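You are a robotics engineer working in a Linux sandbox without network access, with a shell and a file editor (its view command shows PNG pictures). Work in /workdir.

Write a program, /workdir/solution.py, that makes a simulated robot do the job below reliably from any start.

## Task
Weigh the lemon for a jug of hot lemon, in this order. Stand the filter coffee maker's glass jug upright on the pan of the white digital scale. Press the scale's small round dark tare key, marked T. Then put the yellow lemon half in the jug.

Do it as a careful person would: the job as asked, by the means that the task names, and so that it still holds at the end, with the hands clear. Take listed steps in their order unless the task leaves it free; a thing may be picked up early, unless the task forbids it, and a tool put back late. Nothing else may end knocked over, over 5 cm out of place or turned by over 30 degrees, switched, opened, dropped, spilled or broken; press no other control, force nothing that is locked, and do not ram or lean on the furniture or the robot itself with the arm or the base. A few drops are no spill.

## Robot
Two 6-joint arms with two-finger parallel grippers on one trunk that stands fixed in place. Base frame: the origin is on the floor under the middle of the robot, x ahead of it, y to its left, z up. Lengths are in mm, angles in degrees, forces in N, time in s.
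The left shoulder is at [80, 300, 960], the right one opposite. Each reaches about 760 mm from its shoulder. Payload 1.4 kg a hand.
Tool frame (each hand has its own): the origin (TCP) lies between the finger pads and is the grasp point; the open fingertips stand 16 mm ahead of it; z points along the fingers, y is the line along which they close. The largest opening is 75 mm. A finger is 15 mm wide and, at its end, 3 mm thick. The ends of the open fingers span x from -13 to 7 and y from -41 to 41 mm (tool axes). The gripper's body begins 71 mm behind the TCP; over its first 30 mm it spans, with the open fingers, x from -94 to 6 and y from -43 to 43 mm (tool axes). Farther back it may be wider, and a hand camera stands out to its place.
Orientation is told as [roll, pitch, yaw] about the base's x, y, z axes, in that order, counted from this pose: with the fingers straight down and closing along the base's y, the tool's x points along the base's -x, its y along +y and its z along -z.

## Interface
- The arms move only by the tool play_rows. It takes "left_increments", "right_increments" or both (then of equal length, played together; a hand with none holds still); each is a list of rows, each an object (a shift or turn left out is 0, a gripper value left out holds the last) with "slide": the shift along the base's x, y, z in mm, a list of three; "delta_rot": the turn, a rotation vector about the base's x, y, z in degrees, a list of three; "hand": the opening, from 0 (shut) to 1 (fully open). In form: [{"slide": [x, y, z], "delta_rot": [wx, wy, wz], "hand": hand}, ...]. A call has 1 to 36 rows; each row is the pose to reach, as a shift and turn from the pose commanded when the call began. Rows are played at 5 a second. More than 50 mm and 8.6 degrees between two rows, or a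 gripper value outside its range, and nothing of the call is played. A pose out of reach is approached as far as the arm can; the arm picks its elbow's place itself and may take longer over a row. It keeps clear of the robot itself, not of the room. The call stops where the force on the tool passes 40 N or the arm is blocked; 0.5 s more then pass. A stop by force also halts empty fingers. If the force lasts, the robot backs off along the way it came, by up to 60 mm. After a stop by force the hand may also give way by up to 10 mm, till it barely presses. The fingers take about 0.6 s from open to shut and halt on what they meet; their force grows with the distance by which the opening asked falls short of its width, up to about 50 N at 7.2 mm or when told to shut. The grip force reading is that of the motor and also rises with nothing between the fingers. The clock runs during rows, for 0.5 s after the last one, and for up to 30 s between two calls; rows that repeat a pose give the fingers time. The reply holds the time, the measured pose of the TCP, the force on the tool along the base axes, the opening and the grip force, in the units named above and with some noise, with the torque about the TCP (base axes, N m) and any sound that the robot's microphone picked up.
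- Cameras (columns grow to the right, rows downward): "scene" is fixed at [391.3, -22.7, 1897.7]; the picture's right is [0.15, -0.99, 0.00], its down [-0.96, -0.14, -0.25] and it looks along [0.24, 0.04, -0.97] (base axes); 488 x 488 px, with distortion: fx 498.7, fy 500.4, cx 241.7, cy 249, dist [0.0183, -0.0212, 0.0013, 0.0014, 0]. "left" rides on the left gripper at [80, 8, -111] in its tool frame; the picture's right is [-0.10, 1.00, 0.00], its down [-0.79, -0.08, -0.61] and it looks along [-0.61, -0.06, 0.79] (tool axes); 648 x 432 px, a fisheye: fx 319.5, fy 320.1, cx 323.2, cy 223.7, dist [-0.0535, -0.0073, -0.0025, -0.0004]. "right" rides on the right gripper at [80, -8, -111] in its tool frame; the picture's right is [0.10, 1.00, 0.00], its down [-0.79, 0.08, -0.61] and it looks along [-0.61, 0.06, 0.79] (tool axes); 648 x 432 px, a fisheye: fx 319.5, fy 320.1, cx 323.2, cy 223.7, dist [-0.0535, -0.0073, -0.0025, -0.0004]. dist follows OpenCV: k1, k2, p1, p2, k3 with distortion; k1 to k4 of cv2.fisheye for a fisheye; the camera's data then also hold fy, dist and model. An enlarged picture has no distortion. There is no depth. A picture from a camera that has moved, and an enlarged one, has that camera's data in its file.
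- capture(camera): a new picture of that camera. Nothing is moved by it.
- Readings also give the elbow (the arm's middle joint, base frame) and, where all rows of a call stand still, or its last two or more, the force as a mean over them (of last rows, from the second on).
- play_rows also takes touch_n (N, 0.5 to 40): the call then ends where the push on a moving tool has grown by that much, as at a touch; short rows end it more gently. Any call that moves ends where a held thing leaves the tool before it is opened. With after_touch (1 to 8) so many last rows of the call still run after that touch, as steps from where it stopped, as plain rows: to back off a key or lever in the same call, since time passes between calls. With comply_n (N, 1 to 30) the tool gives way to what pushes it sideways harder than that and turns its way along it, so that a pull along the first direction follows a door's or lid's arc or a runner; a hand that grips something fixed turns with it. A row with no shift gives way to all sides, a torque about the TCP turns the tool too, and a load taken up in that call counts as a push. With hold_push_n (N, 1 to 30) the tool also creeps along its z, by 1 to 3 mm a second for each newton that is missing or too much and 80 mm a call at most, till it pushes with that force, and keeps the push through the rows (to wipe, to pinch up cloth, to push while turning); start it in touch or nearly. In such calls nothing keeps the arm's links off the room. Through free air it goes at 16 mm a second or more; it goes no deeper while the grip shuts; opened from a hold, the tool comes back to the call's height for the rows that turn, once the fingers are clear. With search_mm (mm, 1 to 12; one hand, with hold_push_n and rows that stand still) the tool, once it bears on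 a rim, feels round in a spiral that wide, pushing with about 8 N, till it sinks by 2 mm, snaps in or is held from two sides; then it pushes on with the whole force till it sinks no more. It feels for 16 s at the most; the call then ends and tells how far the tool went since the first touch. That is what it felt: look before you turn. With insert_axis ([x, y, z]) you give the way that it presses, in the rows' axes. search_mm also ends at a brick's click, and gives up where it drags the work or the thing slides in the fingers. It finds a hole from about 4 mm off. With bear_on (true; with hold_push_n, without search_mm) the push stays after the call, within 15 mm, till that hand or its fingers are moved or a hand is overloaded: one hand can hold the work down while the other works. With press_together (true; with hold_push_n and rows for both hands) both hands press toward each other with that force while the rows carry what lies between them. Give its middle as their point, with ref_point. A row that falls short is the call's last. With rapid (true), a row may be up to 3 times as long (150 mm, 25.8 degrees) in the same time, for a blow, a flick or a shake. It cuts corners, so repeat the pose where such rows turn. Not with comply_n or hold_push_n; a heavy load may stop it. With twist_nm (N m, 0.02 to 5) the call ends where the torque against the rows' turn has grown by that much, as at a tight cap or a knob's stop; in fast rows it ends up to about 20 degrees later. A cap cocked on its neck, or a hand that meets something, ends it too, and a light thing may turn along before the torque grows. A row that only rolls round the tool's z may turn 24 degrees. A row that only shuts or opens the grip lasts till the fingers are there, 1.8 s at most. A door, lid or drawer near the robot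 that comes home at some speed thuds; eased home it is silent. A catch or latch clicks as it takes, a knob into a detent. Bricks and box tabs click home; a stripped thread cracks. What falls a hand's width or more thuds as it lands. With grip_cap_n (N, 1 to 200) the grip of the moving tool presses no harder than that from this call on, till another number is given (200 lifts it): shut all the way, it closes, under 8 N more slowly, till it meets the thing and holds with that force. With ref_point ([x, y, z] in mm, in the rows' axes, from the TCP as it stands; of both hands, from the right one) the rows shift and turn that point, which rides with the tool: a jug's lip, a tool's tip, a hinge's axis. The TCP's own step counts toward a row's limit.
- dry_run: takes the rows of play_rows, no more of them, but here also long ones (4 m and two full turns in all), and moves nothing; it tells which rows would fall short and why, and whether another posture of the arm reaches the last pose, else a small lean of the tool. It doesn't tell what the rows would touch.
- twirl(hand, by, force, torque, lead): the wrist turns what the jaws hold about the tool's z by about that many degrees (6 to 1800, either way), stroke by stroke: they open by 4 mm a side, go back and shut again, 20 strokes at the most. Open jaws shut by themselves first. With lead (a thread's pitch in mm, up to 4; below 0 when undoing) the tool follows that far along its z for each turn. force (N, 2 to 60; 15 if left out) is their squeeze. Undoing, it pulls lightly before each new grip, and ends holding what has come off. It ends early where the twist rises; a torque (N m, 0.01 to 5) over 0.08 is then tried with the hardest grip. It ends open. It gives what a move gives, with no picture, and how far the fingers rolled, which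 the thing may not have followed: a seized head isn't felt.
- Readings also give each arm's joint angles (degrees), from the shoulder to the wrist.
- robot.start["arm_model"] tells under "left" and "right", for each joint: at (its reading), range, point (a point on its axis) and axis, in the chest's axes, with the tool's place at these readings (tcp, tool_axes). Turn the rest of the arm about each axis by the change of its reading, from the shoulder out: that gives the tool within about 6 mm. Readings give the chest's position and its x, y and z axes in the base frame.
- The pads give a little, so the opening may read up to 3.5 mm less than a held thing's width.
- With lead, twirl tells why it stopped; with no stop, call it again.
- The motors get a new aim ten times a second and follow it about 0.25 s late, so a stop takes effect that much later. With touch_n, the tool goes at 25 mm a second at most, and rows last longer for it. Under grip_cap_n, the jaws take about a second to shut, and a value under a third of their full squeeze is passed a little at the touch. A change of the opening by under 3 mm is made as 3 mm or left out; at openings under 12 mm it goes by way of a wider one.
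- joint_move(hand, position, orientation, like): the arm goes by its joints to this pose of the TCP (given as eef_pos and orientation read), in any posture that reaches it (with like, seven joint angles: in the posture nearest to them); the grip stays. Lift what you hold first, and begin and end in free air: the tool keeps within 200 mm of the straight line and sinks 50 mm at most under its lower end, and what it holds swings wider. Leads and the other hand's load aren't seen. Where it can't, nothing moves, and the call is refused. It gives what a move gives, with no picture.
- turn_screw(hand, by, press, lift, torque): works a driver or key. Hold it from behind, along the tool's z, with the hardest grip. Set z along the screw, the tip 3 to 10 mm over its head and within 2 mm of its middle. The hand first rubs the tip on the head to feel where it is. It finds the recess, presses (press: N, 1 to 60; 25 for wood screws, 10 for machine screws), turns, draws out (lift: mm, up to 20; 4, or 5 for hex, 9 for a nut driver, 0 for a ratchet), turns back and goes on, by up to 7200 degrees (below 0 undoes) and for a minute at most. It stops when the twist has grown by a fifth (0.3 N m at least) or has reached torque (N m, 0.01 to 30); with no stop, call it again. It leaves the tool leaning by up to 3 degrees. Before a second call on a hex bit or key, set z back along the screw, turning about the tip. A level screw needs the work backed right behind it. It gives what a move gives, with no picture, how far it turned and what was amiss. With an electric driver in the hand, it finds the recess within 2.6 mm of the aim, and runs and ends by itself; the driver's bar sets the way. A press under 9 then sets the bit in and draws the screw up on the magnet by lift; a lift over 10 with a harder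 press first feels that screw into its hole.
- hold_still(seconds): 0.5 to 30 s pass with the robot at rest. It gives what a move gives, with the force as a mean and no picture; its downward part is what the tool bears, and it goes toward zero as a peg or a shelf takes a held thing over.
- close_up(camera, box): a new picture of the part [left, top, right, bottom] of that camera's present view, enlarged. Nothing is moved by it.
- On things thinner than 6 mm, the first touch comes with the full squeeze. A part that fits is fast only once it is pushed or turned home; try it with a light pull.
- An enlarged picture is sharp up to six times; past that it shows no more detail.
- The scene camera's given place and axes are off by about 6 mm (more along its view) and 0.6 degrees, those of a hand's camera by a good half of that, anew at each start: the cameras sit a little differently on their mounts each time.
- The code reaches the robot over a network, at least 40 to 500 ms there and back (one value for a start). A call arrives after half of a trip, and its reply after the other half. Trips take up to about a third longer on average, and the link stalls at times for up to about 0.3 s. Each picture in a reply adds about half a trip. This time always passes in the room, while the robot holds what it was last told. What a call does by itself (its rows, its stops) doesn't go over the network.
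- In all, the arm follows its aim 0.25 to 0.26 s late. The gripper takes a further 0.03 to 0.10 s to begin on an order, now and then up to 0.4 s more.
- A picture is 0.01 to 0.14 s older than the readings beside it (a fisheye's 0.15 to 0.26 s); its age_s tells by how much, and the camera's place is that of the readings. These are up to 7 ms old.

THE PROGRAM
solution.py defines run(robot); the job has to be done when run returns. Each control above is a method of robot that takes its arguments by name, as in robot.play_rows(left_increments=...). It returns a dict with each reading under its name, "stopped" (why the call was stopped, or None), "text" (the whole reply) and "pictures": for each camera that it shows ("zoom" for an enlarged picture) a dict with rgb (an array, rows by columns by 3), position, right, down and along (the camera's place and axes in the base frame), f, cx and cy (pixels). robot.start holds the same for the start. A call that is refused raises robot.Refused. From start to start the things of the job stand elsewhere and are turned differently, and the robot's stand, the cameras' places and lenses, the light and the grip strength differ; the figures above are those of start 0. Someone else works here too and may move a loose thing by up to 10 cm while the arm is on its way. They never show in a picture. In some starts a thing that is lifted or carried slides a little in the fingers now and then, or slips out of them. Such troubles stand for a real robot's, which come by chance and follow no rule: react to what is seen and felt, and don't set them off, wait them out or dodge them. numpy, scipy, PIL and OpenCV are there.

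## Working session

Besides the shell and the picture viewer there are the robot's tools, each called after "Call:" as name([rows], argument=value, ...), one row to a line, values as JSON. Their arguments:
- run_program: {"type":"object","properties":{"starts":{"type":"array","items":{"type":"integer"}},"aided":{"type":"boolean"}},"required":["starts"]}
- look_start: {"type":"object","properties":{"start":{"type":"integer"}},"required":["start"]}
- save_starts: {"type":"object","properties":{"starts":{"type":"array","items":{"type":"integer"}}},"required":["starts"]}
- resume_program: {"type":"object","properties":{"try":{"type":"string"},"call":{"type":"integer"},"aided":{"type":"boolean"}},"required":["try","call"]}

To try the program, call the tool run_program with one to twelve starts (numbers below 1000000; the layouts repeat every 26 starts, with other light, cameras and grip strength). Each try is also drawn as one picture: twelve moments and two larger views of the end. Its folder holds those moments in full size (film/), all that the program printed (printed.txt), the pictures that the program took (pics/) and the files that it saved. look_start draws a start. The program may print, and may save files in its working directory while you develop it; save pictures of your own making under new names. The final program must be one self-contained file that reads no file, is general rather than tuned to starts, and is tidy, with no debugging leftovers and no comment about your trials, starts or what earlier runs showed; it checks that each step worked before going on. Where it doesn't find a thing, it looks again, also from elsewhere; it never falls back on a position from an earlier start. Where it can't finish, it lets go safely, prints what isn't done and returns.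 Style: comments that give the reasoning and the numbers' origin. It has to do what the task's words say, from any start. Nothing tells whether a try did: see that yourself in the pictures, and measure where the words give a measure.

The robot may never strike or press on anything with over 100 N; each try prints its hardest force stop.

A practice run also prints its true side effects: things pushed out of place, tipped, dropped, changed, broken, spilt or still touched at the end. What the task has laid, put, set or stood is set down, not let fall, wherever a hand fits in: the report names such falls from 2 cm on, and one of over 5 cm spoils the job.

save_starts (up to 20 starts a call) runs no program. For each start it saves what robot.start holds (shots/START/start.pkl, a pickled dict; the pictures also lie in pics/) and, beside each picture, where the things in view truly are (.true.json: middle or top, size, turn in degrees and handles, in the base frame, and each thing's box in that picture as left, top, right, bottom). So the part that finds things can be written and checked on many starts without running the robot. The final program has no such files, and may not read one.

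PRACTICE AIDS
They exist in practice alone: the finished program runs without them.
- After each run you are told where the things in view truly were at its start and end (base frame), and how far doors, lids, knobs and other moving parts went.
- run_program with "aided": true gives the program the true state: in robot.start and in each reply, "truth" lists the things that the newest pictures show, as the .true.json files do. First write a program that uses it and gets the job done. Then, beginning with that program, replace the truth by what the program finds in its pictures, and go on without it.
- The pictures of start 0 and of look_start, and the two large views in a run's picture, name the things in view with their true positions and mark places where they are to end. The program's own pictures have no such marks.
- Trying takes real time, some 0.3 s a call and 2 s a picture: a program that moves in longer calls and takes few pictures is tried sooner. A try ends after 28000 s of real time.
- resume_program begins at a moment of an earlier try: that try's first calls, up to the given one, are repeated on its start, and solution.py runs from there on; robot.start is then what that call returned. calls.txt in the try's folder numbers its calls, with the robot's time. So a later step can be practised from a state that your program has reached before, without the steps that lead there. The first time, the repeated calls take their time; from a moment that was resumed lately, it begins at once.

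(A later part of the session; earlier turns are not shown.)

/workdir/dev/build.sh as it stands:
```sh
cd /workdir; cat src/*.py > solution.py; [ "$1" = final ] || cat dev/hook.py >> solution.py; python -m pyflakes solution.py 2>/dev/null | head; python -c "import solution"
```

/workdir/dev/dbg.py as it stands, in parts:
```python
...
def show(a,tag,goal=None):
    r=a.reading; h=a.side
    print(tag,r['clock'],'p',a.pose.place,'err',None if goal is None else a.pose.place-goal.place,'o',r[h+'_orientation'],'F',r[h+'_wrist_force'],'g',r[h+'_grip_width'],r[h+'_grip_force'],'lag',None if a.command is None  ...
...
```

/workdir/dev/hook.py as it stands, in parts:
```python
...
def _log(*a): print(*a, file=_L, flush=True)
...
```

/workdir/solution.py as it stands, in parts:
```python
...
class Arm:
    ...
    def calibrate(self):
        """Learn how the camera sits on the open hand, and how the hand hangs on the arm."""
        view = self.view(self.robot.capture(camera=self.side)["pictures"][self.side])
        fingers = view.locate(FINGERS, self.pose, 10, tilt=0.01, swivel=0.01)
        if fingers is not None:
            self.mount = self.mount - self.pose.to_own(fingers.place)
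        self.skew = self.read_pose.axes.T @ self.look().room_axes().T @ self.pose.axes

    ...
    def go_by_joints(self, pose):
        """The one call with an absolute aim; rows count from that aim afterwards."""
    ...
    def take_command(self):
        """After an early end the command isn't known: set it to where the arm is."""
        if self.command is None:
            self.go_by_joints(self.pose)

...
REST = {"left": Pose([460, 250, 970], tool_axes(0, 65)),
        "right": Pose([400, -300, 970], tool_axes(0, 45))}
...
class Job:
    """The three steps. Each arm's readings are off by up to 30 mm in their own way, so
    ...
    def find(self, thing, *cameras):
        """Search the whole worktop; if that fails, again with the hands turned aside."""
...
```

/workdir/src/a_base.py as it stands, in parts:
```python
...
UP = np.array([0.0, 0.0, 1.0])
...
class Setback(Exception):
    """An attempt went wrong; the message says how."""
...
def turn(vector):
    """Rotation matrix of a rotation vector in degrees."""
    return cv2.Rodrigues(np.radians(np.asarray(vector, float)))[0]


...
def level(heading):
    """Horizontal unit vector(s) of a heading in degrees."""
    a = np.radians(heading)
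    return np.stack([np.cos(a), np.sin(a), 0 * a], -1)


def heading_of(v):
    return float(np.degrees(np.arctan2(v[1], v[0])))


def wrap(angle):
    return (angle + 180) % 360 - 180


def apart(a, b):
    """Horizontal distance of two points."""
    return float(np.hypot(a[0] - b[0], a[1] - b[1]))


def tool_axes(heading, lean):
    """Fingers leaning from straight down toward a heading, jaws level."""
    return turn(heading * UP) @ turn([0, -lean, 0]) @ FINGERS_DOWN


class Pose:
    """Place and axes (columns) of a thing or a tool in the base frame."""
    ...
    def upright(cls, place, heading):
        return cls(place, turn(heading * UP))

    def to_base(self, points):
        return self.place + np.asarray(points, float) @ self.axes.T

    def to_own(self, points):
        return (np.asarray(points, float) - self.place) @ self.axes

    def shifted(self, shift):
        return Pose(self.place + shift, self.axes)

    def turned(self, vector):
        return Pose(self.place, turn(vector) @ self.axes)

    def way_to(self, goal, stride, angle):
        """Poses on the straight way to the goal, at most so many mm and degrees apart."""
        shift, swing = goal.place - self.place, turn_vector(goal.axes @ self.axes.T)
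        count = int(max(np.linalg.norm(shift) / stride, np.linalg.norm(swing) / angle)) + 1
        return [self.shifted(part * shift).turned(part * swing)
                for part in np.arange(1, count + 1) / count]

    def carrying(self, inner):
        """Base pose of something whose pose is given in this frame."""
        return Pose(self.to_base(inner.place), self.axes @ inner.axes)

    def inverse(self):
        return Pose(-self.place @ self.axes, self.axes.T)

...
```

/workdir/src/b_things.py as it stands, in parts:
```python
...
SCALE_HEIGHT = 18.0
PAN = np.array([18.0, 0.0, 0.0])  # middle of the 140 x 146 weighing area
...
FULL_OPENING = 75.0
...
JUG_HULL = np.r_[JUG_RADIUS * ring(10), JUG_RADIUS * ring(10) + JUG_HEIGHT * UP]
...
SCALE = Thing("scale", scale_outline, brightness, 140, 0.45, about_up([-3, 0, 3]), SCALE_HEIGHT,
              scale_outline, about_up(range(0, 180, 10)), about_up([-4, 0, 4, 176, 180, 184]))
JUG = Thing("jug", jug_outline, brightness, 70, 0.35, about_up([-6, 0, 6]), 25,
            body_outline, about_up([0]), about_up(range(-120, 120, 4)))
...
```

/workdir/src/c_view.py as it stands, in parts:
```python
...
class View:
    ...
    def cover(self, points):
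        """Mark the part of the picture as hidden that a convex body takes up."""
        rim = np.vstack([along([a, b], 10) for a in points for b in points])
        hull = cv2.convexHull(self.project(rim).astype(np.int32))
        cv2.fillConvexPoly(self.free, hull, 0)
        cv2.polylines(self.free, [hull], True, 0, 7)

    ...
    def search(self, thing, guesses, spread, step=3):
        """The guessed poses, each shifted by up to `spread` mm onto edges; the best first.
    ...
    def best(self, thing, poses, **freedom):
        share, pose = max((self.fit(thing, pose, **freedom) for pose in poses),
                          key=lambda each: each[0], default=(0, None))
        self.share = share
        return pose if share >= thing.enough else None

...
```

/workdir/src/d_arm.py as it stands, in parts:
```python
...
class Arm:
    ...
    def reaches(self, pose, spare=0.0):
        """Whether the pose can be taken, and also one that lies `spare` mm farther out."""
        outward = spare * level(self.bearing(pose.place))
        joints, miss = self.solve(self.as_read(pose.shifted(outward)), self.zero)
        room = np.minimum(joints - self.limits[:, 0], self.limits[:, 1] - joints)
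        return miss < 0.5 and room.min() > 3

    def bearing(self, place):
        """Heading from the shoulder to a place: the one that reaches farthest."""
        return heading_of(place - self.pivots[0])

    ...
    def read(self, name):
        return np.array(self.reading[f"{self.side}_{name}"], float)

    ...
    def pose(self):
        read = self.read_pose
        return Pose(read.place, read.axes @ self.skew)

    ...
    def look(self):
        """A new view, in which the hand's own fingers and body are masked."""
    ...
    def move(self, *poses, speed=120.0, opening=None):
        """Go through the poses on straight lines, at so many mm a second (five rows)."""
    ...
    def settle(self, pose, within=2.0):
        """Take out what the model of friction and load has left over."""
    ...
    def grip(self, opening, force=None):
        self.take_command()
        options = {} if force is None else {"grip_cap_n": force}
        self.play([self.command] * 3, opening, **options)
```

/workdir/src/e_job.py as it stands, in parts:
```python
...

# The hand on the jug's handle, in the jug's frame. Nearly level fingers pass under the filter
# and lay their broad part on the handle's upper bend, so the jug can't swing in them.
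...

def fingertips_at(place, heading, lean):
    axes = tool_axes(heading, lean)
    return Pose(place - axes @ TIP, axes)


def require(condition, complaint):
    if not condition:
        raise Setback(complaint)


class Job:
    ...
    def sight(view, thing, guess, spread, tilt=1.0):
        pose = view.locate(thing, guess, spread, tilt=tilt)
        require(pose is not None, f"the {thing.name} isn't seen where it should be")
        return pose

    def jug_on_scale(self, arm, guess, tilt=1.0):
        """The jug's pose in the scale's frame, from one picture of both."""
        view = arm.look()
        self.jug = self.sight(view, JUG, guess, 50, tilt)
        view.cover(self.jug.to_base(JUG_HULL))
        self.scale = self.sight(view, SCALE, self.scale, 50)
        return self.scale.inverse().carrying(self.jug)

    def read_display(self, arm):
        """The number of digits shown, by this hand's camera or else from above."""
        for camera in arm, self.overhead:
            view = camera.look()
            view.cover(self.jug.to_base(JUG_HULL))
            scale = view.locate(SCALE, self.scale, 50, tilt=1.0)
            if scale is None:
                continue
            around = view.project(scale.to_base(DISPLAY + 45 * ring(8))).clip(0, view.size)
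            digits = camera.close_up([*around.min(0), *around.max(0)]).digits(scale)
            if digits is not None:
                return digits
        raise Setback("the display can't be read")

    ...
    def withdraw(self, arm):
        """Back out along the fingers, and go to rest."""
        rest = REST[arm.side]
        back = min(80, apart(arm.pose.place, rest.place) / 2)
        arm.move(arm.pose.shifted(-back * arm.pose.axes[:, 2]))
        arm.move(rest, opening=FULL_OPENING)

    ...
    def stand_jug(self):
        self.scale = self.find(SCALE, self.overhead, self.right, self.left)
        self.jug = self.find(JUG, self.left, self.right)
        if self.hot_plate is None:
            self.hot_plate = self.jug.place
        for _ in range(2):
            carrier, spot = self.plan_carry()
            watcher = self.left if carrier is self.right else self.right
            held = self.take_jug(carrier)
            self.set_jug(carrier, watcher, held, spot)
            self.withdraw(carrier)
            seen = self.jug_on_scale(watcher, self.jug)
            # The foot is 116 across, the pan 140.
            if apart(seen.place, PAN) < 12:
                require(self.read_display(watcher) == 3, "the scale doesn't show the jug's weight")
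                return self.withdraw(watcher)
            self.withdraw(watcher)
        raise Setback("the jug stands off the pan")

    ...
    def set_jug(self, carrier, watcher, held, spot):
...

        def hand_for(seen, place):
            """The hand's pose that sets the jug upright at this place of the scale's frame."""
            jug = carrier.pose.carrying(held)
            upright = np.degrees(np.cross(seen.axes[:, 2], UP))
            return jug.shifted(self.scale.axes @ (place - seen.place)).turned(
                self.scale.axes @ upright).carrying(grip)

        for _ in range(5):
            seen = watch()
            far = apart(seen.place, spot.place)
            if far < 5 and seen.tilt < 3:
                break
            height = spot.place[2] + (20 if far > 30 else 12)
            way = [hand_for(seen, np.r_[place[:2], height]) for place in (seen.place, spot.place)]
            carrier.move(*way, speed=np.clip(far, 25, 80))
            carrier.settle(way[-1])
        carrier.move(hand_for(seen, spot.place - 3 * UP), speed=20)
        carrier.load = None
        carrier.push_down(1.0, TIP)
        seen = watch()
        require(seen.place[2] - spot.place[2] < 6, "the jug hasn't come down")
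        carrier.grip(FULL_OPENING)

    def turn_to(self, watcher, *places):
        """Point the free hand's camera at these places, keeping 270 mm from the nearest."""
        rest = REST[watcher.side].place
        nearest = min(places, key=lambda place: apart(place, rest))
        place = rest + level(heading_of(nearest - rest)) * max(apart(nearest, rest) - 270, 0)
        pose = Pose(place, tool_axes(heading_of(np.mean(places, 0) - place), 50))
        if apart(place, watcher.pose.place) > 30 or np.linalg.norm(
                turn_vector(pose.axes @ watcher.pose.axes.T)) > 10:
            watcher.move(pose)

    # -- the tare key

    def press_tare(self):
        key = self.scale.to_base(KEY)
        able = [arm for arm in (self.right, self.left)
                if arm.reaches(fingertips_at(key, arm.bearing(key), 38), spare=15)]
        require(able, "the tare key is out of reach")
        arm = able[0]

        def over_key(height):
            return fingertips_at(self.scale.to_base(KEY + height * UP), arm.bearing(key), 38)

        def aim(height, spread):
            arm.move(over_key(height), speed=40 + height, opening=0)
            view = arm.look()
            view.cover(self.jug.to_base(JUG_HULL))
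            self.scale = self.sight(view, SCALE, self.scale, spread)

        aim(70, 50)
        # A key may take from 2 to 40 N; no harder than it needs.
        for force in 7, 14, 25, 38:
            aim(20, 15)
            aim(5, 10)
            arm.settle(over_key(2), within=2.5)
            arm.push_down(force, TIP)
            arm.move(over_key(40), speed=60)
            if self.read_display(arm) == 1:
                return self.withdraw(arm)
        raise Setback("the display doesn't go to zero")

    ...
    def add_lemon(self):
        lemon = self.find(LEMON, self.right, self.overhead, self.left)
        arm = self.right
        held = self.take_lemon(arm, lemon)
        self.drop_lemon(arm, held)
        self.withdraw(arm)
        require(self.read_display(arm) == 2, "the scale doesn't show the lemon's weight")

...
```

```bash
cd /workdir; python - <<'E'
def sub(f,a,b):
    s=open(f).read(); assert s.count(a)==1,(f,a,s.count(a)); open(f,'w').write(s.replace(a,b))
A,B,C,D,E=[f'src/{x}.py' for x in 'a_base b_things c_view d_arm e_job'.split()]
sub(A,'''    def turned(self, vector):
        return Pose(self.place, turn(vector) @ self.axes)
''','''    def turned(self, vector, about=None):
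        about = self.place if about is None else about
        return Pose(about + turn(vector) @ (self.place - about), turn(vector) @ self.axes)
''')
s=open(E).read()
a=s.index("# The hand on the jug's handle"); b=s.index('def fingertips_at')
s=s[:a]+'''# The hand on the jug's handle, in the jug's frame. Nearly level fingers pass under the filter.
# They go in till just short of the glass, so that their broad part lies on the straight bar.
JUG_LEAN = 70
JUG_GRIP = Pose([-78, 0, 72], tool_axes(0, JUG_LEAN))
PINCH = np.array([-8.0, 0.0, -22.0])  # where the bar then lies, in the tool frame
JUG_WEIGHT = 2.94  # N; the scale shows 300 g


'''+s[b:]
a=s.index("    def jug_on_scale"); b=s.index('    def read_display')
s=s[:a]+'''    def sight_scale(self, view, spread):
        view.cover(self.jug.to_base(JUG_HULL))
        self.scale = self.sight(view, SCALE, self.scale, spread)

    def jug_on_scale(self):
        return self.scale.inverse().carrying(self.jug)

'''+s[b:]
s=s.replace('''    def read_display(self, arm):
        """The number of digits shown, by this hand's camera or else from above."""
        for camera in arm, self.overhead:''','''    def read_display(self, *cameras):
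        """The number of digits shown, by the first of these cameras that can tell."""
        for camera in cameras:''')
a=s.index("        for _ in range(2):\n            carrier"); b=s.index('    # -- the tare key')
s=s[:a]+'''        for _ in range(5):
            arm, spot = self.plan_carry()
            self.take_jug(arm)
            self.carry_jug(arm, spot)
            arm.move(arm.pose.shifted(-50 * arm.pose.axes[:, 2]), speed=60)
            arm.move(self.jug.carrying(JUG_GRIP.shifted([-110, 0, 60])))
            view = arm.look()
            self.jug = self.sight(view, JUG, self.jug, 25)
            self.sight_scale(view, 25)
            self.withdraw(arm)
            # The foot is 116 across, the pan 140.
            if apart(self.jug_on_scale().place, PAN) < 12:
                require(self.read_display(self.overhead, self.right) == 3,
                        "the scale doesn't show the jug's weight")
                return
        raise Setback("the jug stands off the pan")

    def plan_carry(self):
        """The arm that takes the jug, and where it is to stand it in the scale's frame."""
        able = [arm for arm in self.arms if arm.reaches(self.jug.carrying(JUG_GRIP))]
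        require(able, "the jug's handle is out of reach")
        pan = self.scale.to_base(PAN)
        for arm in able:
            # From 25 degrees to the left on, the handle leaves the key and the display free.
            spot = Pose.upright(PAN, min(wrap(arm.bearing(pan) - self.scale.heading), -25))
            if arm.reaches(self.scale.carrying(spot).carrying(JUG_GRIP).shifted(25 * UP), spare=10):
                return arm, spot
        # The pan is too far for the arm at the handle: hand the jug over beside the scale.
        side = heading_of(self.scale.to_own(self.out_of_machine().place) - PAN)
        return able[0], Pose.upright(PAN + 200 * level(side) - SCALE_HEIGHT * UP, -25)

    def out_of_machine(self):
        """The jug drawn out by its handle: 145 mm bring it clear of the hot plate."""
        return self.jug.shifted(-max(145 - apart(self.jug.place, self.hot_plate), 0)
                                * level(self.jug.heading))

    def take_jug(self, arm):
        for back, up, spread in (125, 40, 50), (55, 5, 15), (15, 0, 10):
            arm.move(self.jug.carrying(JUG_GRIP.shifted([-back, 0, up])), speed=60 + back / 2)
            self.jug = self.sight(arm.look(), JUG, self.jug, spread)
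        arm.move(self.jug.carrying(JUG_GRIP), speed=40)
        arm.settle(self.jug.carrying(JUG_GRIP))
        arm.grip(0, force=200)
        require(8 < arm.opening < 22, "the fingers missed the jug's handle")  # it is 15 thick

    def look_in_hand(self, arm, held):
        """Find the held jug, which may have swung nose down or slid along its handle."""
        view, hand = arm.look(), arm.pose
        guesses = [hand.carrying(held.shifted(slid * -held.axes[:, 2]).turned([0, swung, 0], PINCH))
                   for slid in range(0, 46, 15) for swung in range(-12, 37, 6)]
        jug = view.best(JUG, view.search(JUG, guesses, 10)[:5], tilt=4.0, swivel=3.0)
        require(jug is not None and arm.opening > 8, "the jug has left the hand")
        self.jug = jug
        return view

    def hand_to_stand(self, arm, spot):
        """The hand's pose with the jug standing at a spot, and how much lower that now hangs."""
        pinch = arm.pose.to_base(PINCH)
        on_handle, axes = self.jug.to_own(pinch), tool_axes(spot.heading, JUG_LEAN)
        sag = pinch[2] - self.jug.to_base(JUG_HULL)[:, 2].min() - on_handle[2]
        return Pose(spot.to_base(on_handle) - axes @ PINCH, axes), max(sag, 0)

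    def carry_jug(self, arm, spot):
        """Carry the jug low and in short legs, looking after each how it hangs."""
        held = arm.pose.inverse().carrying(self.jug)
        arm.load = -JUG_WEIGHT * UP, held.to_base([-8, 0, 60])
        # In the machine, the filter's holder is 20 mm over the rim.
        lift = (8 if apart(self.jug.place, self.hot_plate) < 100 else 35) * UP
        out = self.out_of_machine().shifted(lift)
        arm.move(self.jug.shifted(lift).carrying(held.inverse()), speed=30)
        arm.move(out.carrying(held.inverse()), speed=60)
        arm.move(Pose.upright(out.place, self.scale.carrying(spot).heading).carrying(held.inverse()))
        self.sight_scale(self.look_in_hand(arm, held), 50)
        for _ in range(12):
            seen = self.jug_on_scale()
            slid = self.jug.to_own(arm.pose.to_base(PINCH))[2] - held.to_own(PINCH)[2]
            if (seen.tilt > 15 or slid > 20) and apart(seen.place, PAN) > 170:
                spot = Pose.upright(np.r_[seen.place[:2], -SCALE_HEIGHT], seen.heading)
            hand, sag = self.hand_to_stand(arm, Pose.upright(
                self.scale.to_base(spot.place), self.scale.heading + spot.heading))
            far, height = apart(hand.place, arm.pose.place), arm.pose.place[2] - hand.place[2] - sag
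            if far < 5 and height < 14:
                break
            wanted = 20 if far > 50 else 8
            level_now = arm.pose.shifted((wanted - height) * UP)
            leg = level_now.way_to(hand.shifted((sag + wanted) * UP), 80, 45)[0]
            arm.move(*([level_now] if height < wanted - 6 else []), leg, speed=np.clip(far, 30, 80))
            view = self.look_in_hand(arm, held)
            # From lower than this, the scale is seen edge on.
            if view.camera.place[2] - self.scale.place[2] > 40:
                self.sight_scale(view, 15)
        arm.move(hand.shifted(sag * UP), speed=20)
        arm.load = None
        if sag > 5:  # a light grip lets it swing upright on its foot
            arm.grip(0, force=8)
        arm.move(hand.shifted(-1 * UP), speed=20)
        self.look_in_hand(arm, held)
        arm.grip(FULL_OPENING)

'''+s[b:]
s=s.replace('''            view = arm.look()
            view.cover(self.jug.to_base(JUG_HULL))
            self.scale = self.sight(view, SCALE, self.scale, spread)

        aim(70''','''            self.sight_scale(arm.look(), spread)

        aim(70''')
s=s.replace('if self.read_display(arm) == 1','if self.read_display(arm, self.overhead) == 1').replace('require(self.read_display(arm) == 2','require(self.read_display(self.overhead, arm) == 2')
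open(E,'w').write(s)
E
sh dev/build.sh; cat > dev/show.sh <<'E'
# show.sh rundir pattern
grep -E "${2:-.}" /workdir/runs/$1/log.txt | grep -v '^  File\|^    \|^Trace' | sed -E 's/\[ +/[/g; s/ +/ /g; s/\.0\b//g' | cut -c1-170
E
```

```text
(no output)
```

Call:
run_program(starts=[0,3], aided=true)

```text
start 0: the program ran to its end; ended at 83 s after 52 calls; force stops 0; side effects: coffee jug broken; coffee jug was dropped, not set down; coffee jug was let fall 6092 cm into its place; picture: runs/014_start0/film.png
truly, at the start (base frame, mm): coffee jug middle [740.0, 251.0, 892.0], turned -168.0 degrees; kitchen scale pan top [678.0, -48.0, 808.0], turned -90.0 degrees; kitchen scale tare button middle [574.0, -103.0, 809.0], slid to -0.0 (shut 0.0, open 2.0); lemon half middle [717.0, -300.0, 803.0], turned 47.0 degrees; corner cupboard second drawer middle [643.0, -250.0, 678.0], slid to 0.0 (shut 0.0, open 266.0); coffee maker switch middle [714.0, 336.0, 814.0], turned to 0.0 degrees (shut 0.0, open 50.0); corner cupboard first drawer middle [643.0, 150.0, 678.0], slid to 0.0 (shut 0.0, open 266.0); kitchen scale middle [660.0, -48.0, 799.0], turned -90.0 degrees; coffee filter cone middle [764.0, 256.0, 1023.0], turned -148.0 degrees; filter coffee maker middle [789.0, 216.0, 944.0], turned -148.0 degrees
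truly, at the end (base frame, mm): coffee jug middle [-64200.0, -3417.0, -60066.0], turned 2.0 degrees; kitchen scale pan top [678.0, -48.0, 808.0], turned -90.0 degrees; kitchen scale tare button middle [574.0, -103.0, 809.0], slid to -0.0 (shut 0.0, open 2.0); lemon half middle [717.0, -300.0, 803.0], turned 47.0 degrees; coffee filter cone middle [764.0, 256.0, 1023.0], turned -148.0 degrees; coffee maker switch middle [714.0, 336.0, 814.0], turned to 0.0 degrees (shut 0.0, open 50.0); filter coffee maker middle [789.0, 216.0, 944.0], turned -148.0 degrees; kitchen scale middle [660.0, -48.0, 799.0], turned -90.0 degrees; mug middle [783.0, 132.0, 1228.0], turned -170.0 degrees; mug middle [783.0, 247.0, 1228.0], turned -170.0 degrees; corner cupboard first drawer middle [643.0, 150.0, 678.0], slid to 0.0 (shut 0.0, open 266.0); mug middle [783.0, 17.0, 1228.0], turned -170.0 degrees; corner cupboard second drawer middle [643.0, -250.0, 678.0], slid to 0.0 (shut 0.0, open 266.0); mug middle [783.0, -93.0, 1228.0], turned -170.0 degrees; filter coffee maker cord middle [907.0, 16.0, 817.0]
truly, parts that move: kitchen scale tare button slides from 0 (shut) to 2 (open) mm: -0 at the start, -0 to -0 on the way, -0 at the end; corner cupboard second drawer slides from 0 (shut) to 266 (open) mm: 0 at the start, 0 to 0 on the way, 0 at the end; coffee maker switch turns from 0 (shut) to 50 (open) degrees: 0 at the start, 0 to 0 on the way, 0 at the end; corner cupboard first drawer slides from 0 (shut) to 266 (open) mm: 0 at the start, 0 to 0 on the way, 0 at the end
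EXC Setback('stopped in row 7 (left hand): the held thing left the tool; the commanded pose is now the measured one')

start 3: the program ran to its end; ended at 106 s after 72 calls; force stops 0; side effects: none; picture: runs/014_start3/film.png
truly, at the start (base frame, mm): coffee jug middle [690.0, 251.0, 892.0], turned -168.0 degrees; kitchen scale pan top [628.0, -190.0, 808.0], turned -90.0 degrees; kitchen scale tare button middle [524.0, -245.0, 809.0], slid to -0.0 (shut 0.0, open 2.0); lemon half middle [710.0, -395.0, 803.0], turned 178.0 degrees; kitchen scale middle [610.0, -190.0, 799.0], turned -90.0 degrees; coffee maker switch middle [664.0, 336.0, 814.0], turned to 0.0 degrees (shut 0.0, open 50.0); corner cupboard second drawer middle [593.0, -250.0, 678.0], slid to 0.0 (shut 0.0, open 266.0); corner cupboard first drawer middle [593.0, 150.0, 678.0], slid to 0.0 (shut 0.0, open 266.0); coffee filter cone middle [714.0, 256.0, 1023.0], turned -148.0 degrees; filter coffee maker middle [739.0, 216.0, 944.0], turned -148.0 degrees
truly, at the end (base frame, mm): coffee jug middle [618.0, -177.0, 872.0], turned 136.0 degrees; kitchen scale pan top [628.0, -190.0, 808.0], turned -90.0 degrees; kitchen scale tare button middle [524.0, -245.0, 809.0], slid to -0.0 (shut 0.0, open 2.0); lemon half middle [698.0, -393.0, 803.0], turned 178.0 degrees; kitchen scale middle [610.0, -190.0, 799.0], turned -90.0 degrees; corner cupboard second drawer middle [593.0, -250.0, 678.0], slid to 0.0 (shut 0.0, open 266.0); coffee maker switch middle [664.0, 336.0, 814.0], turned to 0.0 degrees (shut 0.0, open 50.0); coffee filter cone middle [714.0, 256.0, 1023.0], turned -148.0 degrees; filter coffee maker middle [739.0, 216.0, 944.0], turned -148.0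 degrees; corner cupboard first drawer middle [593.0, 150.0, 678.0], slid to 0.0 (shut 0.0, open 266.0); mug middle [733.0, 247.0, 1228.0], turned -170.0 degrees; mug middle [733.0, 132.0, 1228.0], turned -170.0 degrees; dish rack middle [670.0, -801.0, 925.0], turned 180.0 degrees; filter coffee maker plug middle [898.0, -20.0, 930.0], turned -90.0 degrees; filter coffee maker cord middle [857.0, 16.0, 817.0]
truly, parts that move: kitchen scale tare button slides from 0 (shut) to 2 (open) mm: -0 at the start, -0 to 2 on the way, -0 at the end; coffee maker switch turns from 0 (shut) to 50 (open) degrees: 0 at the start, 0 to 0 on the way, 0 at the end; corner cupboard second drawer slides from 0 (shut) to 266 (open) mm: 0 at the start, 0 to 0 on the way, 0 at the end; corner cupboard first drawer slides from 0 (shut) to 266 (open) mm: 0 at the start, 0 to 0 on the way, 0 at the end
EXC Setback('stopped in row 6 (right hand): the held thing left the tool; the commanded pose is now the measured one')
```

```bash
cd /workdir; for d in 014_start0 014_start3; do echo $d; sh dev/show.sh $d 'see|REL|STOP|SETB|heard|digits|grip|push'; done
```

```text
014_start0
 see #2 v0 fingers 0.55 [462.8 250.2 966.7] h 179.6 tilt 115.8 
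 see #5 v1 fingers 0.70 [390.2 -297.7 973.7] h -179.6 tilt 135.5 
 see #7 v2 scale 0.79 [641.4 -53.1 820. ] h -0.2 tilt 0.1 true [660, -48, 799] -90 tilt 0 
 see #9 v3 jug 0.60 [755.3 246.1 845.8] h 10.6 tilt 0.1 true [764. 256.1] z [828, 956] h 12 tilt 0 
 see #11 v4 jug 0.62 [755.9 245.6 843.5] h 11.4 tilt 1 true [764. 256.1] z [828, 956] h 12 tilt 0 
 see #13 v5 jug 0.56 [755.7 250.4 843.2] h 11.4 tilt 1.1 true [764. 256.1] z [828, 956] h 12 tilt 0 
 see #15 v6 jug 0.51 [749.7 250.1 840.9] h 10.7 tilt 1.5 true [764. 256.1] z [828, 956] h 12 tilt 0 
l grip #17 t23.6 [674.9 237.3 915.4] h 10 0 F [-4.2 0.7 0.4] g 13.1 50.1
 see #21 v7 jug 0.50 [606.5 237.6 816.3] h -29.7 tilt 10.2 true [614.2 227.8] z [786, 951] h -30 tilt 12 
 see #21 v8 scale 0.77 [654. -45.3 809.9] h -1.5 tilt 2.8 true [660, -48, 799] -90 tilt 0 
 REL [-54.9 281.6 -4.2] tilt 9.7 true [-45.8 275.8] low -22 mid -3 tilt 12
 see #23 v9 jug 0.53 [583. 261.2 818.8] h -29.7 tilt 15.3 true [600.4 247.1] z [785, 959] h -29 tilt 16 
 see #23 v10 scale 0.77 [652.1 -39.8 809.7] h -1.6 tilt 3.2 true [660, -48, 799] -90 tilt 0 
 REL [-77.1 299.1 -4.2] tilt 14.9 true [-59.6 295.1] low -23 mid 0 tilt 16
l grip #25 t38.2 [539.1 283.8 937.9] h -30 0 F [0.1 -0.7 0. ] g 15.4 11.7
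 see #27 v11 jug 0.53 [612.1 246.7 803. ] h -30.2 tilt 4 true [610.4 243.1] z [790, 918] h -29 tilt 0 
l grip #28 t44.2 [534.7 285.4 897.2] h -30 75 F [-2. -0.6 2.7] g 74.6 0.1
 see #31 v12 jug 0.60 [605.9 252.9 798.6] h -30.6 tilt 3.9 true [610.4 243.1] z [790, 918] h -29 tilt 0 
 see #31 v13 scale 0.77 [645.6 -31. 797.3] h -1.4 tilt 3.9 true [660, -48, 799] -90 tilt 0 
 REL [-46.5 282.4 -17.2] tilt 0.7 true [-49.6 291.1] low -18 mid -18 tilt 0
 see #35 v14 jug 0.65 [603.1 253.6 794.4] h -30.9 tilt 4.2 true [610.4 243.1] z [790, 918] h -29 tilt 0 
 see #37 v15 jug 0.59 [603.8 247.7 798. ] h -30.9 tilt 3.9 true [610.4 243.1] z [790, 918] h -29 tilt 0 
 see #39 v16 jug 0.59 [606.6 245.1 801.1] h -30.8 tilt 3.4 true [610.4 243.1] z [790, 918] h -29 tilt 0 
l grip #41 t64.6 [538.7 280.8 873.5] h -29 0 F [-2. -0.1 0.9] g 12.5 49.9
 see #45 v17 jug 0.55 [608.7 245.4 841.3] h -29.6 tilt 3 true [612.8 245.9] z [822, 956] h -27 tilt 3 
 see #45 v18 scale 0.75 [648. -30.3 811.3] h -1.7 tilt 3.1 true [660, -48, 799] -90 tilt 0 
 REL [-47. 275.6 17.3] tilt 2.6 true [-47.2 293.9] low 14 mid 17 tilt 3
 see #47 v19 jug 0.47 [625.9 175.9 836. ] h -28.8 tilt 3.1 true [627.8 179.9] z [815, 948] h -27 tilt 2 
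 see #47 v20 scale 0.73 [650.5 -39.6 819.4] h -1.6 tilt 2.5 true [660, -48, 799] -90 tilt 0 
 REL [-30.2 215.2 9.8] tilt 2.1 true [-32.2 227.9] low 7 mid 10 tilt 2
 see #49 v21 jug 0.48 [613.7 133.3 824. ] h -27.7 tilt 19.8 true [640. 123.3] z [782, 966] h -26 tilt 19 
 see #49 v22 scale 0.79 [652.8 -50.3 824.1] h -1.1 tilt 1.7 true [660, -48, 799] -90 tilt 0 
 REL [-42.5 182.9 -2.7] tilt 20.1 true [-20. 171.3] low -26 mid 2 tilt 19
 see #51 v23 jug 0.54 [572.6 159.6 827.4] h -28.2 tilt 21.1 true [596.6 146.5] z [784, 971] h -28 tilt 22 
 see #51 v24 scale 0.78 [656.1 -48.8 822.8] h -1 tilt 1.8 true [660, -48, 799] -90 tilt 0 
 REL [-87.2 206.9 2. ] tilt 21.6 true [-63.4 194.5] low -24 mid 5 tilt 22
 STOP stopped in row 7 (left hand): the held thing left the tool; the commanded pose is now the measured one
 52 heard: crash
SETBACK stopped in row 7 (left hand): the held thing left the tool; the commanded pose is now the measured one
014_start3
 see #2 v0 fingers 0.47 [460.5 250.3 964.2] h 179.6 tilt 116 
 see #5 v1 fingers 0.70 [400.4 -300. 968.4] h -179.6 tilt 135.2 
 see #7 v2 scale 0.83 [609.9 -185.5 821.2] h 0.1 tilt 0 true [610, -190, 799] -90 tilt 0 
 see #9 v3 jug 0.66 [705.9 247.9 845.9] h 10.8 tilt 0.2 true [714. 256.1] z [828, 956] h 12 tilt 0 
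 see #11 v4 jug 0.57 [707.5 246.7 841.6] h 11.7 tilt 1 true [714. 256.1] z [828, 956] h 12 tilt 0 
 see #13 v5 jug 0.58 [709.5 252.6 842.8] h 11.3 tilt 1.8 true [714. 256.1] z [828, 956] h 12 tilt 0 
 see #15 v6 jug 0.57 [709.1 254.1 843.2] h 11 tilt 1.8 true [714. 256.1] z [828, 956] h 12 tilt 0 
l grip #17 t21.1 [631. 238.9 912.4] h 11 0 F [-3.7 0.5 0.6] g 12.5 50.1
 see #21 v7 jug 0.53 [569.1 231.9 847.3] h -40.4 tilt 3.3 true [577.8 225.3] z [824, 974] h -40 tilt 6 
 see #21 v8 scale 0.70 [600.3 -181.2 800.9] h -1.4 tilt 3.1 true [610, -190, 799] -90 tilt 0 
 REL [-39.1 413.7 32.5] tilt 3.8 true [-32.2 415.3] low 16 mid 27 tilt 6
 see #23 v9 jug 0.47 [575. 164.9 826.6] h -40.9 tilt 3.1 true [585.8 161.3] z [801, 950] h -40 tilt 6 
 see #23 v10 scale 0.75 [599.2 -181.7 810.6] h -1.8 tilt 3.3 true [610, -190, 799] -90 tilt 0 
 REL [-34.3 346.1 4.8] tilt 3.5 true [-24.2 351.3] low -7 mid 3 tilt 6
 see #25 v11 jug 0.47 [587.6 93. 835.8] h -41.1 tilt 3 true [594.8 93.3] z [810, 958] h -40 tilt 6 
 see #25 v12 scale 0.65 [601.4 -193.5 818.6] h -1.8 tilt 2.8 true [610, -190, 799] -90 tilt 0 
 REL [-22.2 286.1 13.9] tilt 3.9 true [-15.2 283.3] low 2 mid 12 tilt 6
 see #27 v13 jug 0.47 [590.8 26.1 839.9] h -41.6 tilt 5 true [601.5 24.9] z [809, 964] h -41 tilt 8 
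 see #27 v14 scale 0.75 [603.9 -201.4 822.8] h -1.4 tilt 2.4 true [610, -190, 799] -90 tilt 0 
 REL [-17.8 227.2 16.8] tilt 6.4 true [-8.5 214.9] low 1 mid 14 tilt 8
 see #29 v15 jug 0.54 [600.2 -49.8 852.1] h -42 tilt 4.1 true [610.5 -49.1] z [821, 973] h -41 tilt 8 
 see #29 v16 scale 0.76 [604.6 -197.9 828. ] h -1.1 tilt 2.2 true [610, -190, 799] -90 tilt 0 
 REL [-6.3 148. 24.7] tilt 5.5 true [0.5 140.9] low 13 mid 25 tilt 8
 see #31 v17 jug 0.52 [609.2 -122.7 855.1] h -42.1 tilt 4.5 true [620.5 -121.1] z [824, 976] h -41 tilt 8 
 see #31 v18 scale 0.76 [604.7 -198.2 830. ] h -1.1 tilt 1.8 true [610, -190, 799] -90 tilt 0 
 REL [3.9 75.4 25.5] tilt 5.8 true [10.5 68.9] low 16 mid 28 tilt 8
 see #33 v19 jug 0.53 [618.9 -192.1 856.3] h -41.9 tilt 5.4 true [631.5 -190.1] z [825, 976] h -41 tilt 8 
 see #33 v20 scale 0.74 [605.1 -198.4 831.7] h -0.5 tilt 1.6 true [610, -190, 799] -90 tilt 0 
 REL [14.4 6.3 24.3] tilt 6.8 true [21.5 -0.1] low 17 mid 29 tilt 8
 see #35 v21 jug 0.53 [616.8 -191.7 846.7] h -41.5 tilt 5.6 true [630.8 -189.7] z [815, 967] h -40 tilt 8 
 see #35 v22 scale 0.76 [604.7 -199. 831.1] h -0.6 tilt 1.6 true [610, -190, 799] -90 tilt 0 
 REL [12.4 7.3 15.4] tilt 7.1 true [20.8 0.3] low 7 mid 19 tilt 8
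l grip #37 t53 [566.8 -149.2 918.1] h -41 0 F [-1.2 0.9 -0.4] g 12.8 10.4
 see #39 v23 jug 0.53 [626.8 -202.1 837.5] h -41.2 tilt 3.7 true [632.8 -192.7] z [807, 947] h -40 tilt 4 
l grip #40 t57.4 [565.5 -149. 897.7] h -41 75 F [-2.6 2.6 1.5] g 75 0.1
 see #43 v24 jug 0.55 [626.2 -204.2 832.1] h -45.2 tilt 1.9 true [635.6 -194. ] z [808, 936] h -44 tilt 0 
 see #43 v25 scale 0.78 [601.5 -199.4 832.4] h -0.8 tilt 1.3 true [610, -190, 799] -90 tilt 0 
 REL [24.8 -4.5 -0.8] tilt 0.7 true [25.6 -4. ] low 0 mid 0 tilt 0
 see #46 v26 scale 0.76 [610.5 -185.9 817.6] h 0.3 tilt 1.2 true [610, -190, 799] -90 tilt 0 
 digits 47 3
 see #49 v28 scale 0.70 [610.5 -186.9 806.6] h 0.5 tilt 0.9 true [610, -190, 799] -90 tilt 0 
 see #51 v29 scale 0.70 [609.7 -185.8 806.6] h 0.7 tilt 0.8 true [610, -190, 799] -90 tilt 0 
 see #53 v30 scale 0.68 [609.4 -185.5 807.1] h 0.8 tilt 0.9 true [610, -190, 799] -90 tilt 0 
 55 heard: click
r push_down #55 t79.2 [516.8 -241.4 823.4] h 6 7 F [2.9 1. 8.5] g 0 34.9
 see #57 v31 scale 0.73 [610.9 -187.3 807.4] h 0.5 tilt 0.9 true [610, -190, 799] -90 tilt 0 
 digits 58 1
 see #62 v33 lemon 0.92 [710.8 -394.8 789. ] h -1.5 tilt 0 true [710, -395, 803] 178 tilt 0 
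 see #64 v34 lemon 0.92 [711.2 -394.8 790.6] h 2.8 tilt 0.2 true [710, -395, 803] 178 tilt 0 
 see #66 v35 lemon 0.87 [711.1 -394.1 790.9] h 4 tilt 0.4 true [710, -395, 803] 178 tilt 0 
 see #68 v36 lemon 0.78 [712.3 -390.5 791. ] h 4.9 tilt 0.7 true [710, -395, 803] 178 tilt 0 
r push_down #70 t100.2 [707.1 -393.7 807.2] h -9 1.5 F [4.2 -0.4 4.9] g 75 0.1
r grip #71 t103.2 [707.4 -395.8 807. ] h -10 0 F [-6.3 1.1 3.9] g 49 9.2
 STOP stopped in row 6 (right hand): the held thing left the tool; the commanded pose is now the measured one
SETBACK stopped in row 6 (right hand): the held thing left the tool; the commanded pose is now the measured one
```

```bash
cd /workdir; sh dev/show.sh 014_start0 '^l |heard|STOP' | tail -24; python dev/o.py 014_start0 7 8 9 11 12 13 17 18 19 20 21 22 23 24; tail -8 runs/014_start0/calls.txt; ls runs/014_start0/film
```

```text
l move #22 t34.4 [538.3 281.3 932. ] h -30 err [2. 0.4 1.8] [0.3 -0.8 0.3] F [3.5 0. -1. ] g 14.7 50.1
l move #24 t36.8 [537.1 283.8 933.8] h -30 err [1.1 -0.4 0.2] [0.2 -0.4 0.2] F [-0.2 -0.7 -2. ] g 14.7 50
l grip #25 t38.2 [539.1 283.8 937.9] h -30 0 F [0.1 -0.7 0. ] g 15.4 11.7
l move #26 t41.4 [534.5 284. 897.9] h -31 err [-1.5 -0.2 3. ] [-0.1 -0.6 -0.4] F [-1.9 0. 4.1] g 15.4 9.9
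l grip #28 t44.2 [534.7 285.4 897.2] h -30 75 F [-2. -0.6 2.7] g 74.6 0.1
l move #29 t46.2 [493. 308.7 912. ] h -30 err [-0.9 -0.3 -1.9] [-0.1 0.2 0.3] F [3.1 0.3 -2.2] g 74.6 0.1
l move #30 t47.8 [442.6 335. 930.6] h -29 err [-0.8 0.3 -1. ] [-0.2 0. 0.1] F [4. 0.3 -1. ] g 74.6 0.2
l move #32 t50.1 [406.7 354.3 944.8] h -29 err [0.1 -0.5 0.1] [0.1 0.1 0.2] F [2.9 1.4 -0.1] g 74.6 0.1
l move #33 t52.5 [459.3 249.3 968.4] h 0 err [-0.7 -0.7 -1.6] [0.1 -0. -0. ] F [-2.8 1.6 -0.4] g 74.6 0.1
l move #34 t55 [426.8 349.9 910.3] h -29 err [-1.7 0.7 -2.4] [-0.4 0.3 0.1] F [-2. -2.6 1.4] g 74.6 0
l move #36 t57.9 [488.3 315.7 874.5] h -29 err [0.3 -0.6 -0.2] [0.1 -0.2 -0. ] F [-3.2 -1.1 1.5] g 74.6 0
l move #38 t60.3 [522.3 290.6 870.8] h -30 err [-0.9 -0.1 -1.3] [-0. 0.2 -0.3] F [-2.5 0.6 1.6] g 74.6 0
l move #40 t62.6 [537.5 280.8 873.6] h -30 err [-0.4 -0.4 -0. ] [0.1 -0.3 -0.1] F [-3.8 -0.6 2.4] g 74.6 0
l settle #40 t62.6 [537.5 280.8 873.6] h -30 err [-0.4 -0.4 -0. ] [0.1 -0.3 -0.1] F [-3.8 -0.6 2.4] g 74.6 0
l grip #41 t64.6 [538.7 280.8 873.5] h -29 0 F [-2. -0.1 0.9] g 12.5 49.9
l move #42 t66.8 [538.8 279.8 907.4] h -29 err [0.1 -1. -1.1] [-0.1 -0.3 0.1] F [1.6 0.6 -8.3] g 12.5 50
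l move #43 t68 [538.6 281.7 907.7] h -29 err [-0.1 0.9 -0.8] [0.2 -0.1 0.1] F [-1. -0.9 -6.5] g 12.5 50.3
l move #44 t69.2 [540. 282.6 909.3] h -28 err [1.1 0.4 1.3] [0.3 -0.6 0.3] F [0.5 0.7 -1.6] g 12.5 50.2
l move #46 t72.3 [555. 212.8 903.6] h -28 err [-0.2 -0.8 0.5] [0. -0.3 -0.1] F [-3.2 0.9 -1.8] g 12.5 50.1
l move #48 t75.5 [579.9 141.8 932.5] h -28 err [9.2 0.7 21. ] [-0.4 -4.3 0.5] F [-4.1 1.1 -1. ] g 14.1 49.6
l move #50 t79.1 [558.6 164.2 966.3] h -28 err [9. -2.5 22.3] [-1.2 -4.6 -0.2] F [5.5 -2.2 -2.4] g 15.4 50
 STOP stopped in row 7 (left hand): the held thing left the tool; the commanded pose is now the measured one
 52 heard: crash
l move #52 t82.7 [532.8 184.6 1021. ] h -28 err [19.5 -8.5 34.2] [-1.2 -7.3 -0.1] F [-0.9 -0.7 -0.3] g 0 35.4
45 69.5 s capture
46 72.3 s play_rows
47 72.6 s capture
48 75.5 s play_rows
49 75.8 s capture
50 79.1 s play_rows
51 79.5 s capture
52 82.7 s play_rows
00_0s.png
01_5s.png
02_14s.png
03_20s.png
04_25s.png
05_37s.png
06_44s.png
07_55s.png
08_60s.png
09_67s.png
10_79s.png
11_83s.png
```

View /workdir/dev/a.png

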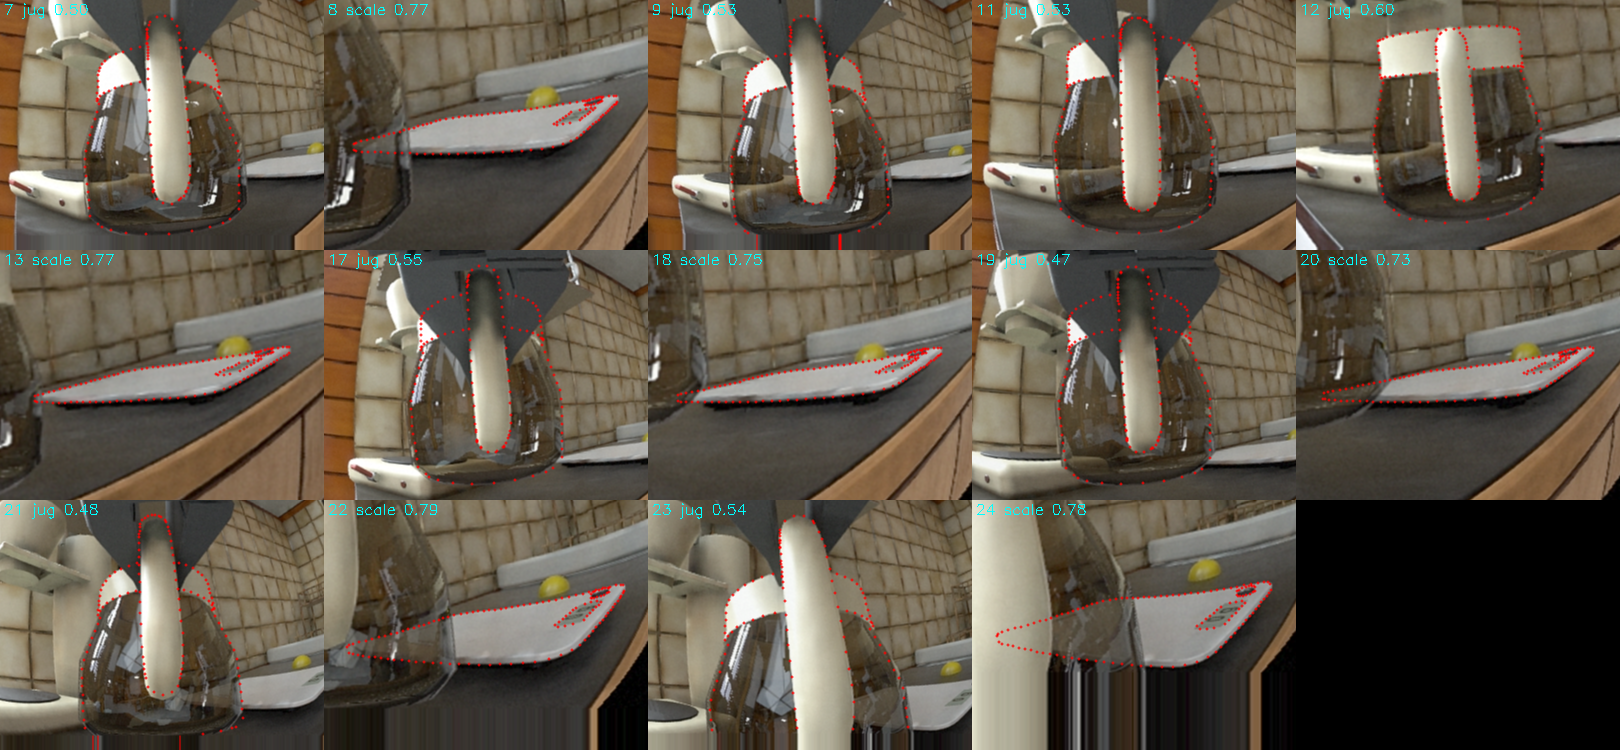

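```bash
cd /workdir; cat > dev/x2.py <<'E'


def run(robot):
    def rep(tag, r):
        robot.capture(camera='left'); t = _T['coffee jug']
        _log('>>', tag, r['clock'], 'tcp', r['left_eef_pos'], r['left_orientation'], 'tilt', t['tilt'], t['centre'], t['foot_top_z'], 'g', r['left_grip_width'], r['left_grip_force'], r['left_wrist_force'][2], r['left_wrist_torque'])
    rep('still', robot.hold_still(seconds=1))
    for i in range(12):
        r = robot.play_rows(left_increments=[{'slide': [0, 0, 4]}, {'slide': [0, 0, 8]}]); rep(i, r)
        if r['stopped']: break
    rep('still', robot.hold_still(seconds=1))
E
cat src/*.py dev/x2.py dev/hook.py > solution.py
```

```text
(no output)
```

Call:
resume_program(try="014_start0", call=49, aided=true)

```text
start 0: the program ran to its end; ended at 93 s after 18 calls; force stops 0; side effects: coffee jug tipped; coffee jug is still touched; picture: runs/015_start0/film.png
truly, at the start (base frame, mm): coffee jug middle [740.0, 251.0, 892.0], turned -168.0 degrees; kitchen scale pan top [678.0, -48.0, 808.0], turned -90.0 degrees; kitchen scale tare button middle [574.0, -103.0, 809.0], slid to -0.0 (shut 0.0, open 2.0); lemon half middle [717.0, -300.0, 803.0], turned 47.0 degrees; corner cupboard second drawer middle [643.0, -250.0, 678.0], slid to 0.0 (shut 0.0, open 266.0); coffee maker switch middle [714.0, 336.0, 814.0], turned to 0.0 degrees (shut 0.0, open 50.0); corner cupboard first drawer middle [643.0, 150.0, 678.0], slid to 0.0 (shut 0.0, open 266.0); kitchen scale middle [660.0, -48.0, 799.0], turned -90.0 degrees; coffee filter cone middle [764.0, 256.0, 1023.0], turned -148.0 degrees; filter coffee maker middle [789.0, 216.0, 944.0], turned -148.0 degrees
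truly, at the end (base frame, mm): coffee jug middle [484.0, 252.0, 822.0], turned -91.0 degrees; kitchen scale pan top [678.0, -48.0, 808.0], turned -90.0 degrees; kitchen scale tare button middle [574.0, -103.0, 809.0], slid to -0.0 (shut 0.0, open 2.0); lemon half middle [717.0, -300.0, 803.0], turned 47.0 degrees; coffee filter cone middle [764.0, 256.0, 1023.0], turned -148.0 degrees; filter coffee maker middle [789.0, 216.0, 944.0], turned -148.0 degrees; kitchen scale middle [660.0, -48.0, 799.0], turned -90.0 degrees; coffee maker switch middle [714.0, 336.0, 814.0], turned to 0.0 degrees (shut 0.0, open 50.0); corner cupboard first drawer middle [643.0, 150.0, 678.0], slid to 0.0 (shut 0.0, open 266.0); mug middle [783.0, 132.0, 1228.0], turned -170.0 degrees; mug middle [783.0, 247.0, 1228.0], turned -170.0 degrees; mug middle [783.0, 17.0, 1228.0], turned -170.0 degrees; filter coffee maker cord middle [907.0, 16.0, 817.0]; corner cupboard second drawer middle [643.0, -250.0, 678.0], slid to 0.0 (shut 0.0, open 266.0); filter coffee maker plug middle [948.0, -20.0, 930.0], turned -90.0 degrees; mug middle [783.0, -93.0, 1228.0], turned -170.0 degrees
truly, parts that move: kitchen scale tare button slides from 0 (shut) to 2 (open) mm: -0 at the start, -0 to -0 on the way, -0 at the end; corner cupboard second drawer slides from 0 (shut) to 266 (open) mm: 0 at the start, 0 to 0 on the way, 0 at the end; coffee maker switch turns from 0 (shut) to 50 (open) degrees: 0 at the start, 0 to 0 on the way, 0 at the end; corner cupboard first drawer slides from 0 (shut) to 266 (open) mm: 0 at the start, 0 to 0 on the way, 0 at the end
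```

```bash
cd /workdir; sh dev/show.sh 015_start0 | cut -c1-220
```

```text
>> still 77.8 tcp [579.8, 141.8, 932.4] [13.8, -77, -40.4] tilt 19 [618, 134, 874] [782, 966] g 14.1 50.1 0.7 [0.07, -0.1, -0.03]
>> 0 79.5 tcp [581, 141.4, 933.8] [13.2, -76.7, -39.8] tilt 19 [618, 134, 874] [782, 967] g 14.1 50.2 -4 [0.09, -0.11, 0.01]
>> 1 81.2 tcp [580.2, 141, 935.3] [11.7, -76.1, -38.4] tilt 20 [617, 134, 875] [782, 968] g 14.1 50 -5.2 [-0.01, -0.23, 0]
>> 2 82.8 tcp [578.1, 140.9, 937.2] [9.6, -74.9, -36.4] tilt 21 [613, 134, 876] [782, 970] g 14.1 49.9 -5 [0.08, -0.11, 0.04]
>> 3 84.5 tcp [576.5, 140.8, 939.1] [7.9, -73.9, -34.8] tilt 22 [611, 134, 877] [782, 972] g 14.1 50.5 -7.8 [0.04, -0.12, 0.01]
>> 4 86.2 tcp [573.8, 141.4, 940.9] [6.4, -72.8, -33.4] tilt 23 [607, 134, 878] [782, 974] g 14.1 50.3 -5.5 [0.1, -0.05, -0.01]
>> 5 87.9 tcp [573.4, 141.5, 946.5] [6, -72.4, -33] tilt 23 [606, 134, 884] [789, 980] g 14.1 49.6 -7.1 [0.08, -0.06, 0.02]
 STOP stopped in row 2 (left hand): the held thing left the tool; the commanded pose is now the measured one
>> 6 90.4 tcp [581.3, 139.2, 983.5] [10.2, -76.8, -37] tilt 109 [484, 252, 822] [707, 937] g 0 35.1 0.2 [0.09, 0.14, 0.18]
>> still 92.7 tcp [581.2, 138.8, 983.6] [10.1, -76.8, -36.9] tilt 109 [484, 252, 822] [707, 937] g 0 35.4 -0.1 [0.04, 0.03, 0.13]
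```

```bash
cd /workdir; cat > dev/x3.py <<'E'


def run(robot):
    job = Job(robot); a = job.left
    a.take_command(); a.move(a.pose.shifted(-90 * a.pose.axes[:, 2])); a.go_by_joints(REST['left']); a.calibrate()
    job.jug = job.find(JUG, a)
    def tilt():
        robot.capture(camera='left'); return _T['coffee jug']['tilt']
    for r, z, lean in GRIPS:
        G = Pose([-r, 0, z], tool_axes(0, lean))
        for back, up, spread in [(70, 15, 40), (30, 0, 15)]:
            a.move(job.jug.carrying(G.shifted([-back, 0, up])), speed=80)
            job.jug = job.sight(a.look(), JUG, job.jug, spread)
        a.move(job.jug.carrying(G), speed=40); a.settle(job.jug.carrying(G)); a.grip(0, force=200)
        p = a.pose; held = p.inverse().carrying(job.jug); o = [a.opening]
        a.load = -JUG_WEIGHT * UP, held.to_base([-8, 0, 60])
        a.move(p.shifted(18 * UP), speed=30); t0 = tilt(); o.append(t0)
        for f in 42, 35, 29, 24, 20, 16, 12:
            if t0 > 5: break
            a.grip(0, force=f); t = tilt(); o.append((float(a.read('grip_force')), t))
            if t > t0 + 3: break
        _log('>> grip', r, z, lean, o)
        a.load = None; a.grip(0, force=8); a.move(p.shifted(3 * UP), speed=30); a.grip(75)
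GRIPS = (78, 72, 70), (80, 60, 70), (76, 84, 75), (73, 96, 80), (73, 104, 82), (90, 72, 70), (100, 72, 70), (78, 72, 55), (78, 72, 70)
E
cat src/*.py dev/x3.py dev/hook.py > solution.py
```

```text
(no output)
```

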